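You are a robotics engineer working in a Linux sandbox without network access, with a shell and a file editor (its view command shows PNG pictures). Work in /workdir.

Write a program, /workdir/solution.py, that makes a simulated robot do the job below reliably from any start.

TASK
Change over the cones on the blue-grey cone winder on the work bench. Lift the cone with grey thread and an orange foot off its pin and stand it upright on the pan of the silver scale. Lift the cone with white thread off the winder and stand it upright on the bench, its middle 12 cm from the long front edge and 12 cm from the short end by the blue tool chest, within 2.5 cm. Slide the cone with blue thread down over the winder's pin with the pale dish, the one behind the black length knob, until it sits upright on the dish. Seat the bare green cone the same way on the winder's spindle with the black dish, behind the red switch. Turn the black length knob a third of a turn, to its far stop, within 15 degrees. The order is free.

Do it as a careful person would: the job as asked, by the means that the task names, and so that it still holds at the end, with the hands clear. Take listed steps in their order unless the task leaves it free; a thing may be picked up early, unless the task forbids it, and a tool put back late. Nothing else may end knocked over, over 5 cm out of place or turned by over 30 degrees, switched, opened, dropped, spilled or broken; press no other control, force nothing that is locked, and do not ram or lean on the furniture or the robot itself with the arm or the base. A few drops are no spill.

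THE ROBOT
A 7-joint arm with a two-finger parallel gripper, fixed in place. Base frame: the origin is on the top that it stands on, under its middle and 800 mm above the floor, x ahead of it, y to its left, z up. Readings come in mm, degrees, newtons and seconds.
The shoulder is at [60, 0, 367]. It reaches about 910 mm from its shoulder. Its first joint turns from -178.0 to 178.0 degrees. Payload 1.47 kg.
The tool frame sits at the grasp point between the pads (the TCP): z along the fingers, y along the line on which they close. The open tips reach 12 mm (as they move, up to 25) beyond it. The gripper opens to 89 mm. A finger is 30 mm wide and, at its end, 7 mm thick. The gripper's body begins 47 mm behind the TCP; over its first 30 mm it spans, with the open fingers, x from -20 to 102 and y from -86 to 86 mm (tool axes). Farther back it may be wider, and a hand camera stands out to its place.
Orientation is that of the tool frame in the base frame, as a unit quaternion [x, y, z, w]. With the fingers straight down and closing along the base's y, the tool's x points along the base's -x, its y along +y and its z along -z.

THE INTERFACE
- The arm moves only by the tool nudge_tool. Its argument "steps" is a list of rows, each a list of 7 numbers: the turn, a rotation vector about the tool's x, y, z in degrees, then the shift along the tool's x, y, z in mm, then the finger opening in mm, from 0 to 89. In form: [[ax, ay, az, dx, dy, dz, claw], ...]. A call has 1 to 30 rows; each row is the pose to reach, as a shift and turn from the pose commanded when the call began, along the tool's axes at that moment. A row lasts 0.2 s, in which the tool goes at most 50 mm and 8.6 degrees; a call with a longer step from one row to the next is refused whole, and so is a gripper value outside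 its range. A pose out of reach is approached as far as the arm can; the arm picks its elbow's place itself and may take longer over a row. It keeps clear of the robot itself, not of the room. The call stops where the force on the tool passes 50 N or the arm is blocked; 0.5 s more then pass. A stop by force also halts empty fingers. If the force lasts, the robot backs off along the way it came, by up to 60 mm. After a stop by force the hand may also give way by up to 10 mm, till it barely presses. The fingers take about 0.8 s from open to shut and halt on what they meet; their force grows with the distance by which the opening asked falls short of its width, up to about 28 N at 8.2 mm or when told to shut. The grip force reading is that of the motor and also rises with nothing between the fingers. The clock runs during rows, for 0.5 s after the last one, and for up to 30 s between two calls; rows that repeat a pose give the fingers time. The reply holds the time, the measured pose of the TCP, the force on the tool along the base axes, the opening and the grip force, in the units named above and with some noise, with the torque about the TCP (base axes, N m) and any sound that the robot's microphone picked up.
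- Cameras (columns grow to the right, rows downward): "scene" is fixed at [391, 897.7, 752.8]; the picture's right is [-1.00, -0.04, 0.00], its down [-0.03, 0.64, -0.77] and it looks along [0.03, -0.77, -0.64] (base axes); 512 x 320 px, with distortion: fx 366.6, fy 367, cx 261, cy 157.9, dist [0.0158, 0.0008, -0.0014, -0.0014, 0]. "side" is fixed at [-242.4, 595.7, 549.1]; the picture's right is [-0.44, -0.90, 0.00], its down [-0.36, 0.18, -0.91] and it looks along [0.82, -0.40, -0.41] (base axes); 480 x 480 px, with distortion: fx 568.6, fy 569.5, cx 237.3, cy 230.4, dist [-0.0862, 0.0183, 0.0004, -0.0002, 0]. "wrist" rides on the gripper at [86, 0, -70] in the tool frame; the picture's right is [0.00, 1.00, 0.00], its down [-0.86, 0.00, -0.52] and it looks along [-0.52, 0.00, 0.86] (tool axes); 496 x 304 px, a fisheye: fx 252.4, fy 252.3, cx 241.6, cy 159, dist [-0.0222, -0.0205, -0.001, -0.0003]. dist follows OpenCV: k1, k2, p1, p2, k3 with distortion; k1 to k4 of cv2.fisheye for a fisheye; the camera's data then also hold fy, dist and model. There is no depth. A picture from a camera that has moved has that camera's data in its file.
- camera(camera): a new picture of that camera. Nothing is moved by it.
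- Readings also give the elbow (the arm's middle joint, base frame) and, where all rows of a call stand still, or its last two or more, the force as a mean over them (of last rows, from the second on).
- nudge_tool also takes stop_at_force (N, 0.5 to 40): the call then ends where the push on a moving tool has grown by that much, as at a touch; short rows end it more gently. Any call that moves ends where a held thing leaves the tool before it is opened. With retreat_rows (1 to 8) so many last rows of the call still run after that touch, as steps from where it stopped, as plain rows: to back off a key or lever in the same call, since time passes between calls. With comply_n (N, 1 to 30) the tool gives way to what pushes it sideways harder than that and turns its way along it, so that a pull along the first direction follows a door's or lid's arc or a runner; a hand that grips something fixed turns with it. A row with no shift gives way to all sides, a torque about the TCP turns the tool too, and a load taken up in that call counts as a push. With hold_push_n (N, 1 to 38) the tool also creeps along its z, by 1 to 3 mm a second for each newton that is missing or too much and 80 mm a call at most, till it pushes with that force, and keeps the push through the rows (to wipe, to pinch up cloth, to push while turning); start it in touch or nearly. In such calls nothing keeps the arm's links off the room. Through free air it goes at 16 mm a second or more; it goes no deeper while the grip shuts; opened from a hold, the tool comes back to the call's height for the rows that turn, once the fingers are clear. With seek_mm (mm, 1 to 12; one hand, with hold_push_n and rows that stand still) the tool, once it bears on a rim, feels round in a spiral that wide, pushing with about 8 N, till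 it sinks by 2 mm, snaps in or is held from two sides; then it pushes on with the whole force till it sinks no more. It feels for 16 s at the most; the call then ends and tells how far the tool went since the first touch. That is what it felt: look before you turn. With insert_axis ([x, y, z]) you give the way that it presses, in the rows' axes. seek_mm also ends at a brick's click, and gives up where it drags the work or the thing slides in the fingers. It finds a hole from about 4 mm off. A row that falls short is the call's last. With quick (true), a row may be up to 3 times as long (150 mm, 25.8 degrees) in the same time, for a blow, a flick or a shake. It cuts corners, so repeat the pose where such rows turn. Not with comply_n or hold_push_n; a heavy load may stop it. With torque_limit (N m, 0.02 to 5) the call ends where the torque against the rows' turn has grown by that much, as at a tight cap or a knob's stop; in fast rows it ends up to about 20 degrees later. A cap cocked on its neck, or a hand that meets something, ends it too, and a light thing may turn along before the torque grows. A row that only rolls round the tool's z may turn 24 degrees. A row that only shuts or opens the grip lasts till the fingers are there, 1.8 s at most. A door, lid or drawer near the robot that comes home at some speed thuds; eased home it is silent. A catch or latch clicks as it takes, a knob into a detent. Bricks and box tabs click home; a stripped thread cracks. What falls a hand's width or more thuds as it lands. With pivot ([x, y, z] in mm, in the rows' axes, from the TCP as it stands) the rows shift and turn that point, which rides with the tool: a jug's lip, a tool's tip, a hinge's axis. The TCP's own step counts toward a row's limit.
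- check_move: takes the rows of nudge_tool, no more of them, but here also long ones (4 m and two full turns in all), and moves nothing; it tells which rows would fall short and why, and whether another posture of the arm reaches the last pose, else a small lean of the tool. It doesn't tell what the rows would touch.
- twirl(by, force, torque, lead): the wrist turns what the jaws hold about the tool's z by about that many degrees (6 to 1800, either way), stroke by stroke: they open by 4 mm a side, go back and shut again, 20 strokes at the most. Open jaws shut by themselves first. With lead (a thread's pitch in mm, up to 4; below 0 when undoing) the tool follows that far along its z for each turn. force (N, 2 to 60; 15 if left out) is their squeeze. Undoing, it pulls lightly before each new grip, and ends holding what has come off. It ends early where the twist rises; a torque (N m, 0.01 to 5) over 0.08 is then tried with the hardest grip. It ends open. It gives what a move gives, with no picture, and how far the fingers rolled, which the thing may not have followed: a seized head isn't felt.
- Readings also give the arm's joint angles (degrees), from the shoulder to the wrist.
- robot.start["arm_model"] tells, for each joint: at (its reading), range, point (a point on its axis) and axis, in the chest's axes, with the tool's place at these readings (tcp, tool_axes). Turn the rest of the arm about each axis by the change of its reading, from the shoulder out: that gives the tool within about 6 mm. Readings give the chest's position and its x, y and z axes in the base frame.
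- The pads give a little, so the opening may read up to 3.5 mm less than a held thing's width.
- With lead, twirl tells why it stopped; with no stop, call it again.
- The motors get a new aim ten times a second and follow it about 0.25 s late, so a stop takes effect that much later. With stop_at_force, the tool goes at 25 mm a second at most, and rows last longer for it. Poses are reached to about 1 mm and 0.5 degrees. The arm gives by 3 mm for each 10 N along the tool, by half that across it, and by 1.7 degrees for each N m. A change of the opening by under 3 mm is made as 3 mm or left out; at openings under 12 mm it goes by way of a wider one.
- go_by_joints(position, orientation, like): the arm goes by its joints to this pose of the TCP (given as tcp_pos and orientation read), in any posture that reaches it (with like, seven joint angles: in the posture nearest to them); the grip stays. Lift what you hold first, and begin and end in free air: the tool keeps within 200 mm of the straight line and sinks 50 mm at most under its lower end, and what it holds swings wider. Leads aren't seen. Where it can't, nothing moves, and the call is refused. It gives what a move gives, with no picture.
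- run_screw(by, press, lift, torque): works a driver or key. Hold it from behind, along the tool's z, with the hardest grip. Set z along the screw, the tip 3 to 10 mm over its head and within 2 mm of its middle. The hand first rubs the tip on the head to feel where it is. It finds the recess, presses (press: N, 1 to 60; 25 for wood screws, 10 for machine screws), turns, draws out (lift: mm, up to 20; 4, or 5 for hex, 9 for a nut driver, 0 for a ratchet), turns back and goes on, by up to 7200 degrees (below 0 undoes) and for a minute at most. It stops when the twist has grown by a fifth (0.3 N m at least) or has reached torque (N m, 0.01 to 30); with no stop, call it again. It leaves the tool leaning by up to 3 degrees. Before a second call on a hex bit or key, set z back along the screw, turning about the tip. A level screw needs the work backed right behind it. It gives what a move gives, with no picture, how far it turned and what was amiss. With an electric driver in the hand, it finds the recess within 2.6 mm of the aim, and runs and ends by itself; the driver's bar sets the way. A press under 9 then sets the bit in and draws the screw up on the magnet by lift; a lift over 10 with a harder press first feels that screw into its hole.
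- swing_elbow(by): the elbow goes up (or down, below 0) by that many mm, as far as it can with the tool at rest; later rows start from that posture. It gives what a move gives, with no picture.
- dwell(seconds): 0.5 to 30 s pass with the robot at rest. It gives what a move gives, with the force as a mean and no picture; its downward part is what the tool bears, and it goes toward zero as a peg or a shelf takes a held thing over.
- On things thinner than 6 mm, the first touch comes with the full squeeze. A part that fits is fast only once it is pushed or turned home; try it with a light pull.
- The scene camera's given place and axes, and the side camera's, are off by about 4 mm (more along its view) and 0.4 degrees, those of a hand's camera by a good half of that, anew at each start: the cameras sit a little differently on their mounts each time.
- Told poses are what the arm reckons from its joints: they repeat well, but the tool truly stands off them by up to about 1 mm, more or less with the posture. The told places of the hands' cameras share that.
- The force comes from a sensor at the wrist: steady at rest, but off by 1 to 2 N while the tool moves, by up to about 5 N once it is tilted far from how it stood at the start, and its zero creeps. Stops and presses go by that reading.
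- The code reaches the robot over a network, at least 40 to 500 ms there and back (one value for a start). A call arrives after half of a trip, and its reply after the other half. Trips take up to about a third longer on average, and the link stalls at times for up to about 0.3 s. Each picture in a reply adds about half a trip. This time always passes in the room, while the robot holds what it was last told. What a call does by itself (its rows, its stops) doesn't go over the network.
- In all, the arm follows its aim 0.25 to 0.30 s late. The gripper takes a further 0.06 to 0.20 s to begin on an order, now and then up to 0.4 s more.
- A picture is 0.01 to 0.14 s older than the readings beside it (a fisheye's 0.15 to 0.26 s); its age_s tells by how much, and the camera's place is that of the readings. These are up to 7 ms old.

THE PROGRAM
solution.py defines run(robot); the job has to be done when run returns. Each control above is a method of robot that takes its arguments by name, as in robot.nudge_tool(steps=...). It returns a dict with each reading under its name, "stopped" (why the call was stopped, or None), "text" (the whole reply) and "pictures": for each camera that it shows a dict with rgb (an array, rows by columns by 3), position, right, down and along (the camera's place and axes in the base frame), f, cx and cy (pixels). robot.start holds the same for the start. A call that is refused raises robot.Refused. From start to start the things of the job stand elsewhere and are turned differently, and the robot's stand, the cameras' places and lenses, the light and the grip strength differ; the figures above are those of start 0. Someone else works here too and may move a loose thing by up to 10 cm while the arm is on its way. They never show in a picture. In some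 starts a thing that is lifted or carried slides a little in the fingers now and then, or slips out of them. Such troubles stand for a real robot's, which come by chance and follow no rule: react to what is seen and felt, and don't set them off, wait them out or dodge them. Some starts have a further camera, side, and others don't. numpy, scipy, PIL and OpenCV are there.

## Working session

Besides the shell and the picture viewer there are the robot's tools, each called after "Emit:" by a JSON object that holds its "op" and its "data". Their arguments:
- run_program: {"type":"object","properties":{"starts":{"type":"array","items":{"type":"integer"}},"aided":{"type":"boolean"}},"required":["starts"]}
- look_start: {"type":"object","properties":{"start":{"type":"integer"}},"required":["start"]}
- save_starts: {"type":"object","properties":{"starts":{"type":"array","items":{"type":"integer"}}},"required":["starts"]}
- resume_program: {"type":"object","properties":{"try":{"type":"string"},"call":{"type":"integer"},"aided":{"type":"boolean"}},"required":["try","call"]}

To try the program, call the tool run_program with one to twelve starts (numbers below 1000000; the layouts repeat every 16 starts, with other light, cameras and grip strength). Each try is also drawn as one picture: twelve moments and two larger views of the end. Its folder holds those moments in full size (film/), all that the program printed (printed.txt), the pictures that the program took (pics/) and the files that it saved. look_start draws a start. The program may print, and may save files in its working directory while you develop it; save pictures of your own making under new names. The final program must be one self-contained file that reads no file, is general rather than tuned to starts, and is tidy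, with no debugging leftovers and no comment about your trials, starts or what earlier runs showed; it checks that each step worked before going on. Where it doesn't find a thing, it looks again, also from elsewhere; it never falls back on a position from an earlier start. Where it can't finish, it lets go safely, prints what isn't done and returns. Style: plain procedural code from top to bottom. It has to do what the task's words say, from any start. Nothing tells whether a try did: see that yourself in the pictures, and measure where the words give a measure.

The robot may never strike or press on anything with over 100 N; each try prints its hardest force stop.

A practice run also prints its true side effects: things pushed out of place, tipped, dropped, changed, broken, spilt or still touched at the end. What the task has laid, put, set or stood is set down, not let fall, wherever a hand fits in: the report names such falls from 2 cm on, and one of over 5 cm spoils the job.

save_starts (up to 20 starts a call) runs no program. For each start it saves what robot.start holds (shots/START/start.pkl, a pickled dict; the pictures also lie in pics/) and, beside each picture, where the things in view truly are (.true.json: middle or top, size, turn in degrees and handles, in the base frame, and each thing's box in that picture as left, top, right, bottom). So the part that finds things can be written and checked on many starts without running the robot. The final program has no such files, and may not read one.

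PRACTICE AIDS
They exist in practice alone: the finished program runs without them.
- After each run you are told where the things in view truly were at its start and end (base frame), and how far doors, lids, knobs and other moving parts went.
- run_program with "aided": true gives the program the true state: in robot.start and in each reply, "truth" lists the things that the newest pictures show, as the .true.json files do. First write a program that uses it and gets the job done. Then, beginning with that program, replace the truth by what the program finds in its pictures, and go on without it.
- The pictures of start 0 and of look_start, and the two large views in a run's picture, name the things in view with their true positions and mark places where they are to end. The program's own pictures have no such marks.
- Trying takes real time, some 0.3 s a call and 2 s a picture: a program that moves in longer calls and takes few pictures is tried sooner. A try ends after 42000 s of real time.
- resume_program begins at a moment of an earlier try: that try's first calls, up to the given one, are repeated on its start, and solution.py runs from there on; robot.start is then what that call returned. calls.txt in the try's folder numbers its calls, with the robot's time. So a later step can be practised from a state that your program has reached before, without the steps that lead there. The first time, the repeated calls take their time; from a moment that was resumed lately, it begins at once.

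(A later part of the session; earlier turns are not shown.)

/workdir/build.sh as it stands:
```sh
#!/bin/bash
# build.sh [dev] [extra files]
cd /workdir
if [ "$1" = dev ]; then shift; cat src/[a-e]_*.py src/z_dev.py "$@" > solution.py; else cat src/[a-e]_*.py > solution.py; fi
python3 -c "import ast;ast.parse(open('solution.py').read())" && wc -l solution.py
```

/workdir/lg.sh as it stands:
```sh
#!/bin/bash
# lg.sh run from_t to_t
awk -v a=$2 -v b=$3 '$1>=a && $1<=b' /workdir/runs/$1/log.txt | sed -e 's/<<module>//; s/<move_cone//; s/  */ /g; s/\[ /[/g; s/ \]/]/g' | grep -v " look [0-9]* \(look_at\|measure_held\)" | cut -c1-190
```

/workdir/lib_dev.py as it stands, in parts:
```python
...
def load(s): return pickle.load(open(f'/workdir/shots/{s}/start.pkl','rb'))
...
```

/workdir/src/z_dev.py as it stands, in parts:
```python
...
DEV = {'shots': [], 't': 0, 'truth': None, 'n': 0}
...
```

Emit:
{"op": "run_program", "data": {"starts": [7408]}}

```text
start 7408: the program ran to its end; ended at 225 s after 145 calls; force stops 0; side effects: none; picture: runs/017_start7408/film.png
truly, at the start (base frame, mm): wound bobbin cone middle [665.0, 64.0, 169.0], turned -135.0 degrees; bench scale pan top [331.0, 122.0, 18.0], turned -135.0 degrees; thread cone middle [785.0, 184.0, 163.0], turned -135.0 degrees; work bench top top [156.0, -14.0, 0.0], turned -135.0 degrees; thread cone middle [480.0, 385.0, 84.0], turned -57.0 degrees; winder supply pin top [785.0, 184.0, 79.0], turned -135.0 degrees; empty cone middle [298.0, 375.0, 84.0], turned 54.0 degrees; winder spindle seat top [665.0, 64.0, 85.0], turned -135.0 degrees; winder length dial middle [711.0, 279.0, 88.0], turned to 0.0 degrees (shut 0.0, open 120.0); winder switch middle [562.0, 131.0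, 88.0], turned to 0.0 degrees (shut 0.0, open 60.0); bench scale middle [318.0, 134.0, 9.0], turned -135.0 degrees; bench scale tare button middle [218.0, 156.0, 19.0], slid to -0.0 (shut 0.0, open 2.0)
truly, at the end (base frame, mm): wound bobbin cone middle [333.0, 123.0, 102.0], turned -122.0 degrees; bench scale pan top [331.0, 122.0, 18.0], turned -135.0 degrees; thread cone middle [524.0, 510.0, 84.0], turned -123.0 degrees; work bench top top [156.0, -14.0, 0.0], turned -135.0 degrees; thread cone middle [785.0, 185.0, 163.0], turned -85.0 degrees; winder supply pin top [785.0, 184.0, 79.0], turned -135.0 degrees; empty cone middle [666.0, 64.0, 169.0], turned 2.0 degrees; winder spindle seat top [665.0, 64.0, 85.0], turned -135.0 degrees; winder length dial middle [711.0, 279.0, 88.0], turned to 120.0 degrees (shut 0.0, open 120.0); winder switch middle [562.0, 131.0, 88.0], turned to 0.0 degrees (shut 0.0, open 60.0); bench scale middle [318.0, 134.0, 9.0], turned -135.0 degrees
truly, parts that move: winder length dial turns from 0 (shut) to 120 (open) degrees: 0 at the start, 0 to 120 on the way, 120 at the end; winder switch turns from 0 (shut) to 60 (open) degrees: 0 at the start, 0 to 0 on the way, 0 at the end; bench scale tare button slides from 0 (shut) to 2 (open) mm: -0 at the start, -0 to -0 on the way, -0 at the end; gauge plunger slides from 0 (shut) to 50 (open) mm: 49.8 at the start, 49.8 to 49.8 on the way, 49.8 at the end; thickness gauge needle turns from -5 (shut) to 305 (open) degrees: 298.8 at the start, 298.8 to 298.8 on the way, 298.8 at the end; winder spindle turns from 0 (shut) to 360 (open) degrees: 0 at the start, -2 to 0 on the way, -2 at the end; bench power switch turns from 0 (shut) to 90 (open) degrees: 90 at the start, 90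 to 90 on the way, 90 at the end
Trouble: the grey cone slipped out of the fingers.
The cones are changed over and the length knob is at its stop.
```

```bash
cd /workdir && python3 - <<'EOF'
import pickle, numpy as np
st=pickle.load(open('shots/7408/start.pkl','rb'))
am=st['arm_model']
am={k:(np.asarray(v).tolist() if not isinstance(v,str) else v) for k,v in am.items()}
open('src/x_resume.py','w').write(f'''

# ---- DEV: resume shim
_run0 = run
def run(robot):
    robot.start.setdefault('arm_model', {am!r})
    robot.start.setdefault('chest position', {list(map(float,st['chest position']))!r})
    _run0(robot)
''')
EOF
./build.sh dev src/x_resume.py
```

```text
1627 solution.py
```

Emit:
{"op": "resume_program", "data": {"try": "015_start7408", "call": 144}}

```text
start 7408: the program ran to its end; ended at 396 s after 80 calls; force stops 0; side effects: none; picture: runs/018_start7408/film.png
truly, at the start (base frame, mm): wound bobbin cone middle [665.0, 64.0, 169.0], turned -135.0 degrees; bench scale pan top [331.0, 122.0, 18.0], turned -135.0 degrees; thread cone middle [785.0, 184.0, 163.0], turned -135.0 degrees; work bench top top [156.0, -14.0, 0.0], turned -135.0 degrees; thread cone middle [480.0, 385.0, 84.0], turned -57.0 degrees; winder supply pin top [785.0, 184.0, 79.0], turned -135.0 degrees; empty cone middle [298.0, 375.0, 84.0], turned 54.0 degrees; winder spindle seat top [665.0, 64.0, 85.0], turned -135.0 degrees; winder length dial middle [711.0, 279.0, 88.0], turned to 0.0 degrees (shut 0.0, open 120.0); winder switch middle [562.0, 131.0, 88.0], turned to 0.0 degrees (shut 0.0, open 60.0); bench scale middle [318.0, 134.0, 9.0], turned -135.0 degrees; bench scale tare button middle [218.0, 156.0, 19.0], slid to -0.0 (shut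 0.0, open 2.0)
truly, at the end (base frame, mm): wound bobbin cone middle [331.0, 122.0, 102.0], turned -117.0 degrees; bench scale pan top [331.0, 122.0, 18.0], turned -135.0 degrees; thread cone middle [522.0, 510.0, 84.0], turned -112.0 degrees; work bench top top [156.0, -14.0, 0.0], turned -135.0 degrees; thread cone middle [786.0, 185.0, 163.0], turned -86.0 degrees; winder supply pin top [785.0, 184.0, 79.0], turned -135.0 degrees; empty cone middle [663.0, 63.0, 169.0], turned -41.0 degrees; winder spindle seat top [665.0, 64.0, 85.0], turned -135.0 degrees; winder length dial middle [711.0, 279.0, 88.0], turned to 120.0 degrees (shut 0.0, open 120.0); winder switch middle [562.0, 131.0, 88.0], turned to 0.0 degrees (shut 0.0, open 60.0); bench scale middle [318.0, 134.0, 9.0], turned -135.0 degrees
truly, parts that move: winder length dial turns from 0 (shut) to 120 (open) degrees: 0 at the start, 0 to 120 on the way, 120 at the end; winder switch turns from 0 (shut) to 60 (open) degrees: 0 at the start, 0 to 0 on the way, 0 at the end; bench scale tare button slides from 0 (shut) to 2 (open) mm: -0 at the start, -0 to -0 on the way, -0 at the end; gauge plunger slides from 0 (shut) to 50 (open) mm: 49.8 at the start, 49.8 to 49.8 on the way, 49.8 at the end; thickness gauge needle turns from -5 (shut) to 305 (open) degrees: 298.8 at the start, 298.8 to 298.8 on the way, 298.8 at the end; winder spindle turns from 0 (shut) to 360 (open) degrees: 0 at the start, 0 to 1.1 on the way, 1.1 at the end; bench power switch turns from 0 (shut) to 90 (open) degrees: 90 at the start, 90 to 90 on the way, 90 at the end
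The cones are changed over and the length knob is at its stop.
```

View /workdir/runs/018_start7408/film.png

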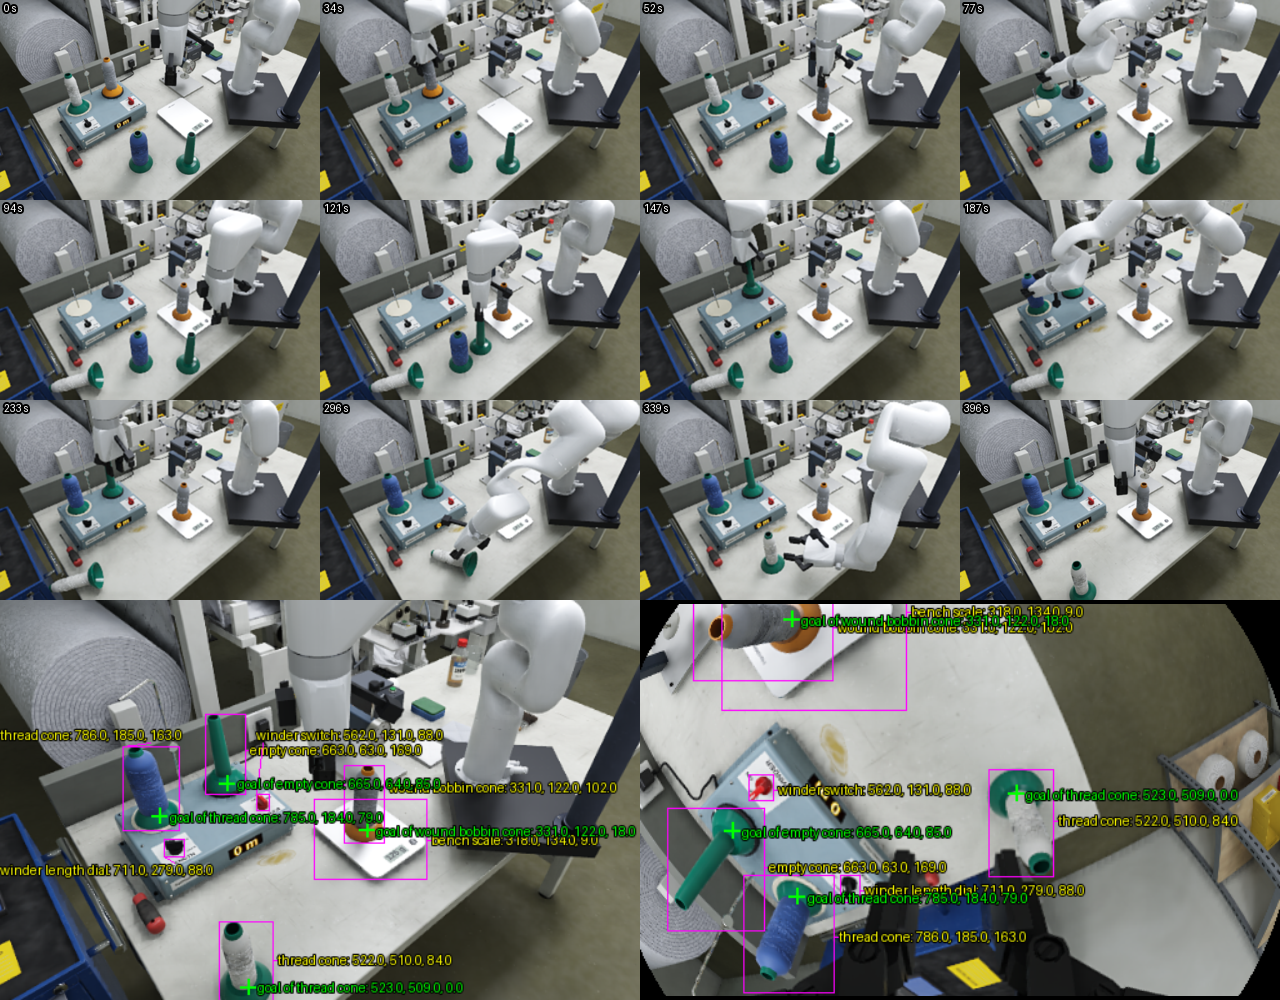

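```bash
cd /workdir && ./lg.sh 018_start7408 262 350 | grep -v "spot_winder\|find_bench\|find_scale\| look " | cut -c1-165 | head -70
```

```text
266.7 #12 travel<approach<take n 8 [-213.2 -338.1 193.9] yaw 2 pitch 70 F [-0.7, 0.1, 0.2] w 68.5 q [36 38 7 93 -10 29 -132] 
266.7 find_cone ('white', 1, [0.11, 0.94, 0.94], '[-255.3 -327.1 46.] tilt 100.0 ') (0.2s)
266.7 find_cone ('white', 1, [0.05, 0.94, 0.94], '[-255.1 -327.5 46.] tilt 100.0 ') (0.2s)
266.7 best_pose yaw -167 pitch 60 z 42 open 69 gap 18.5 (0.3s)
266.7 plan_route [[-207, -274, 206], [-229, -255, 178], [-256, -244, 151], [-292, -304, 111]] gap 22 (0.2s)
275.8 #15 travel<take n 30 [-292.2 -302.8 112.2] yaw -167 pitch 60 F [-0.9, 0.3, 0.2] w 68.5 q [63 67 -32 69 24 25 22] 
280.5 #16 take<_run_code n 9 [-326.6 -283.4 42.6] yaw -167 pitch 60 F [-1.1, 0.0, 0.4] w 68.5 q [52 88 -32 38 21 33 28] 
280.5 find_cone ('grey', 1, [0.56, 0.56, 0.56], None) (0.2s)
282.9 #18 set_fingers<take n 1 [-326.9 -284. 41.8] yaw -167 pitch 60 F [-1.1, 0.2, 0.3] w 42.4 q [52 88 -32 37 21 33 28] 
286.9 #19 lift_clear<_run_code n 10 [-266. -285.1 80.] yaw -167 pitch 60 F [-1.2, 0.3, -0.3] w 41.3 q [63 66 -31 76 28 18 17] 
286.9 best_pose yaw 163 pitch 60 z 43 open 61 gap 17.2 (0.0s)
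288.5 #20 travel<lay_down<park n 0 [-266.6 -284.7 80.] yaw -167 pitch 60 F [-1.2, 0.0, -0.6] w 41.3 q [54 62 -20 78 2 16 33] 
288.5 plan_route [[-209, -305, 79], [-122, -337, 78]] gap 34 (0.2s)
290.5 #21 travel<lay_down<park n 6 [-121.5 -336.6 77.2] yaw 163 pitch 60 F [-0.9, 0.1, -0.4] w 41.3 q [87 53 -42 110 10 18 69] 
292.8 #22 set_down<lay_down<park n 15 [-122.5 -337.2 53.] yaw 163 pitch 60 F [-1.3, 0.3, -0.6] w 40.8 q [85 57 -40 108 10 16 70] stopped in row 9: the force on the t
294.2 #23 set_fingers<release<set_down n 1 [-122.1 -336.8 53.] yaw 163 pitch 60 F [-0.9, 0.3, 0.4] w 62.7 q [85 57 -40 108 10 16 70] 
296.0 #24 release<set_down<lay_down n 6 [-102.9 -371.7 122.5] yaw 163 pitch 60 F [-1.2, -0.1, 0.0] w 63.2 q [96 47 -48 115 8 23 72] 
296.0 find_cone ('white', 1, [0.83, 0.83, 0.83], '[-82.8 -411.8 46.] tilt 100.0 ') (0.5s)
296.0 next_step white (0.0s)
296.0 best_pose yaw 163 pitch 90 z 44 open 69 gap 24.8 (0.2s)
296.0 best_pose yaw 3 pitch 90 z 222 open 69 gap 50.0 (0.0s)
298.7 #26 travel<approach<take n 0 [-103.3 -372.5 122.6] yaw 163 pitch 60 F [-0.9, 0.1, 0.4] w 63.2 q [70 35 -22 113 -35 28 101] 
298.7 plan_route [[-100, -373, 163], [-92, -376, 162], [-84, -379, 192], [-75, -382, 222]] gap 35 (0.2s)
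305.5 #27 travel<approach<take n 30 [-78.6 -381.2 210.3] yaw -20 pitch 86 F [-0.3, 0.3, 0.3] w 68.8 q [-2 37 55 104 -31 58 -95] 
306.9 #28 travel<approach<take n 4 [-75.1 -382.7 222.5] yaw 3 pitch 90 F [-0.6, 0.3, 0.1] w 69.1 q [-5 36 59 106 -36 60 -114] 
306.9 find_cone ('white', 1, [0.06, 0.82, 0.89], '[-81.3 -413.9 45.1] tilt 97.0 ') (0.1s)
306.9 find_cone ('white', 1, [0.06, 0.89, 0.89], '[-81.4 -414. 45.1] tilt 97.0 ') (0.1s)
306.9 best_pose yaw 164 pitch 87 z 48 open 69 gap 28.0 (0.2s)
309.4 #31 travel<take n 0 [-75. -382.3 222.2] yaw 3 pitch 90 F [-0.6, 0.1, 0.0] w 68.8 q [12 26 38 107 -20 54 -125] 
309.4 plan_route [[-87, -371, 198], [-124, -335, 127]] gap 45 (0.1s)
316.1 #32 travel<take n 30 [-117.6 -340.9 139.] yaw -173 pitch 87 F [-0.7, 0.0, 0.1] w 69.1 q [40 36 1 100 -3 42 37] 
317.5 #33 travel<take n 4 [-124.3 -335.5 126.9] yaw 164 pitch 87 F [-0.7, -0.4, -0.3] w 68.8 q [45 38 -4 98 0 42 58] 
321.3 #34 take<_run_code n 8 [-125.8 -331.3 48.2] yaw 164 pitch 87 F [-0.6, 0.1, 0.2] w 68.8 q [44 48 -4 96 0 34 58] 
321.3 find_cone ('grey', 1, [0.71, 0.71, 0.71], '[193.8 -265.5 18.] tilt 0.0 ') (0.2s)
323.4 #36 set_fingers<take n 1 [-125.9 -331.2 47.9] yaw 164 pitch 87 F [-0.9, -0.2, 0.5] w 40.8 q [44 48 -4 96 0 34 58] 
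325.8 #37 lift_clear<_run_code n 5 [-126.1 -331.4 85.6] yaw 164 pitch 87 F [-0.7, 0.0, -0.7] w 40.8 q [44 43 -4 97 0 38 58] 
325.8 best_pose yaw 173 pitch 3 z 94 open 63 gap 40.2 (0.1s)
325.8 plan_route [[-112, -334, 102], [-70, -344, 150]] gap 44 (0.0s)
327.2 #38 travel<park n 3 [-69.7 -342.9 150.3] yaw 173 pitch 90 F [-0.4, -0.2, -0.6] w 40.8 q [41 28 0 111 1 42 48] 
327.2 plan_route [[-103, -338, 145], [-125, -334, 129]] gap 26 (0.2s)
331.3 #39 travel<park n 15 [-125.9 -334.6 129.7] yaw 173 pitch 3 F [-0.8, 0.3, 0.8] w 40.8 q [107 71 -52 109 -77 40 164] 
333.8 #40 set_down<park n 15 [-126.1 -334.5 102.1] yaw 173 pitch 3 F [-0.3, -0.1, 1.5] w 40.8 q [105 75 -50 106 -76 41 165] stopped in row 10: the force on the tool 
335.0 #41 set_fingers<release<set_down n 1 [-124.6 -334.6 102.3] yaw 173 pitch 3 F [-0.6, -0.2, 1.3] w 62.7 q [105 75 -50 106 -76 41 165] 
336.8 #42 release<set_down<park n 6 [-72.7 -401.1 117.3] yaw 173 pitch 3 F [-0.7, 0.0, 0.8] w 62.7 q [112 64 -42 114 -74 52 163] 
336.8 find_cone ('white', 1, [0.89, 0.93], '[-125.3 -337.5 0.] tilt 0.0 ') (0.1s)
336.8 next_step white (0.0s)
336.8 best_pose yaw 3 pitch 35 z 90 open 69 gap 41.8 (0.1s)
338.8 #44 travel<approach<take n 0 [-72.7 -401.3 117.3] yaw 173 pitch 3 F [-0.6, -0.4, 1.6] w 62.7 q [86 52 -14 113 -92 75 165] 
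338.8 plan_route None (0.2s)
341.0 #45 swing_over<travel<approach n 7 [-72.5 -401.1 320.5] yaw 173 pitch 3 F [-0.6, -0.2, 1.1] w 68.8 q [88 19 -17 126 -95 77 145] 
344.6 #46 swing_over<travel<approach n 15 [-25.5 -403.2 449.8] yaw 173 pitch 90 F [-0.5, -0.3, -0.3] w 68.8 q [72 4 -25 92 2 84 53] 
348.9 #47 swing_over<travel<approach n 0 [-24.9 -406. 449.9] yaw -6 pitch 90 F [-0.3, -0.1, 0.0] w 68.8 q [48 4 0 92 0 84 -126] 
348.9 plan_route [[-32, -406, 395], [-51, -405, 230]] gap 50 (0.0s)
```

```bash
cd /workdir && ./build.sh && awk 'length>120' solution.py; grep -n "DEV\|pickle\|open(\|truth" solution.py; diff final_v1.py solution.py; cp solution.py final_v2.py
```

```text
1561 solution.py
75c75
<                (205, 95, 22), (205, 125, 23), (220, 105, 24), (-25, 95, 22), (-25, 125, 23), (-40, 105, 24)]
---
>                (205, 85, 22), (205, 125, 23), (212, 85, 23), (220, 92, 25), (-25, 80, 22), (-32, 85, 23), (-40, 97, 25)]
674,675c674,675
< def usual_posture(p, R):
<     """Joint angles for a pose with the elbow up; None if they would be cramped or at full stretch."""
---
> def usual_posture(p, R, least_bend=15):
>     """Joint angles for a pose with the elbow up; None at full stretch, or if the wrist is bent by less than asked."""
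678c678
<     return joints if miss < 1 and joints[3] > 35 and joints[5] > 15 and abs(joints[6]) < 167 else None
---
>     return joints if miss < 1 and joints[3] > 35 and joints[5] > least_bend and abs(joints[6]) < 167 else None
1176c1176
< def best_pose(choices, balls):
---
> def best_pose(choices, balls, least_bend=15):
1187,1189c1187,1190
<         joints = usual_posture(p, R)
<         if joints is not None and arm_gap(joints, balls) > 3 and usual_posture(p + way_back(R), R) is not None:
<             return choice
---
>         joints = usual_posture(p, R, least_bend)
>         if joints is not None and arm_gap(joints, balls) > 3:
>             if usual_posture(p + way_back(R), R, least_bend) is not None:
>                 return choice
1198c1199
<                  for pitch, height, penalty in LYING_GRIPS for roll in (0, -15, 15, -30, 30)]
---
>                  for pitch, height, penalty in LYING_GRIPS for roll in (0, -15, 15, -30, 30, -40, 40)]
1210c1211
<     choice = best_pose(choices, obstacles(kind))
---
>     choice = best_pose(choices, obstacles(kind)) or best_pose(choices, obstacles(kind), least_bend=-15)
```

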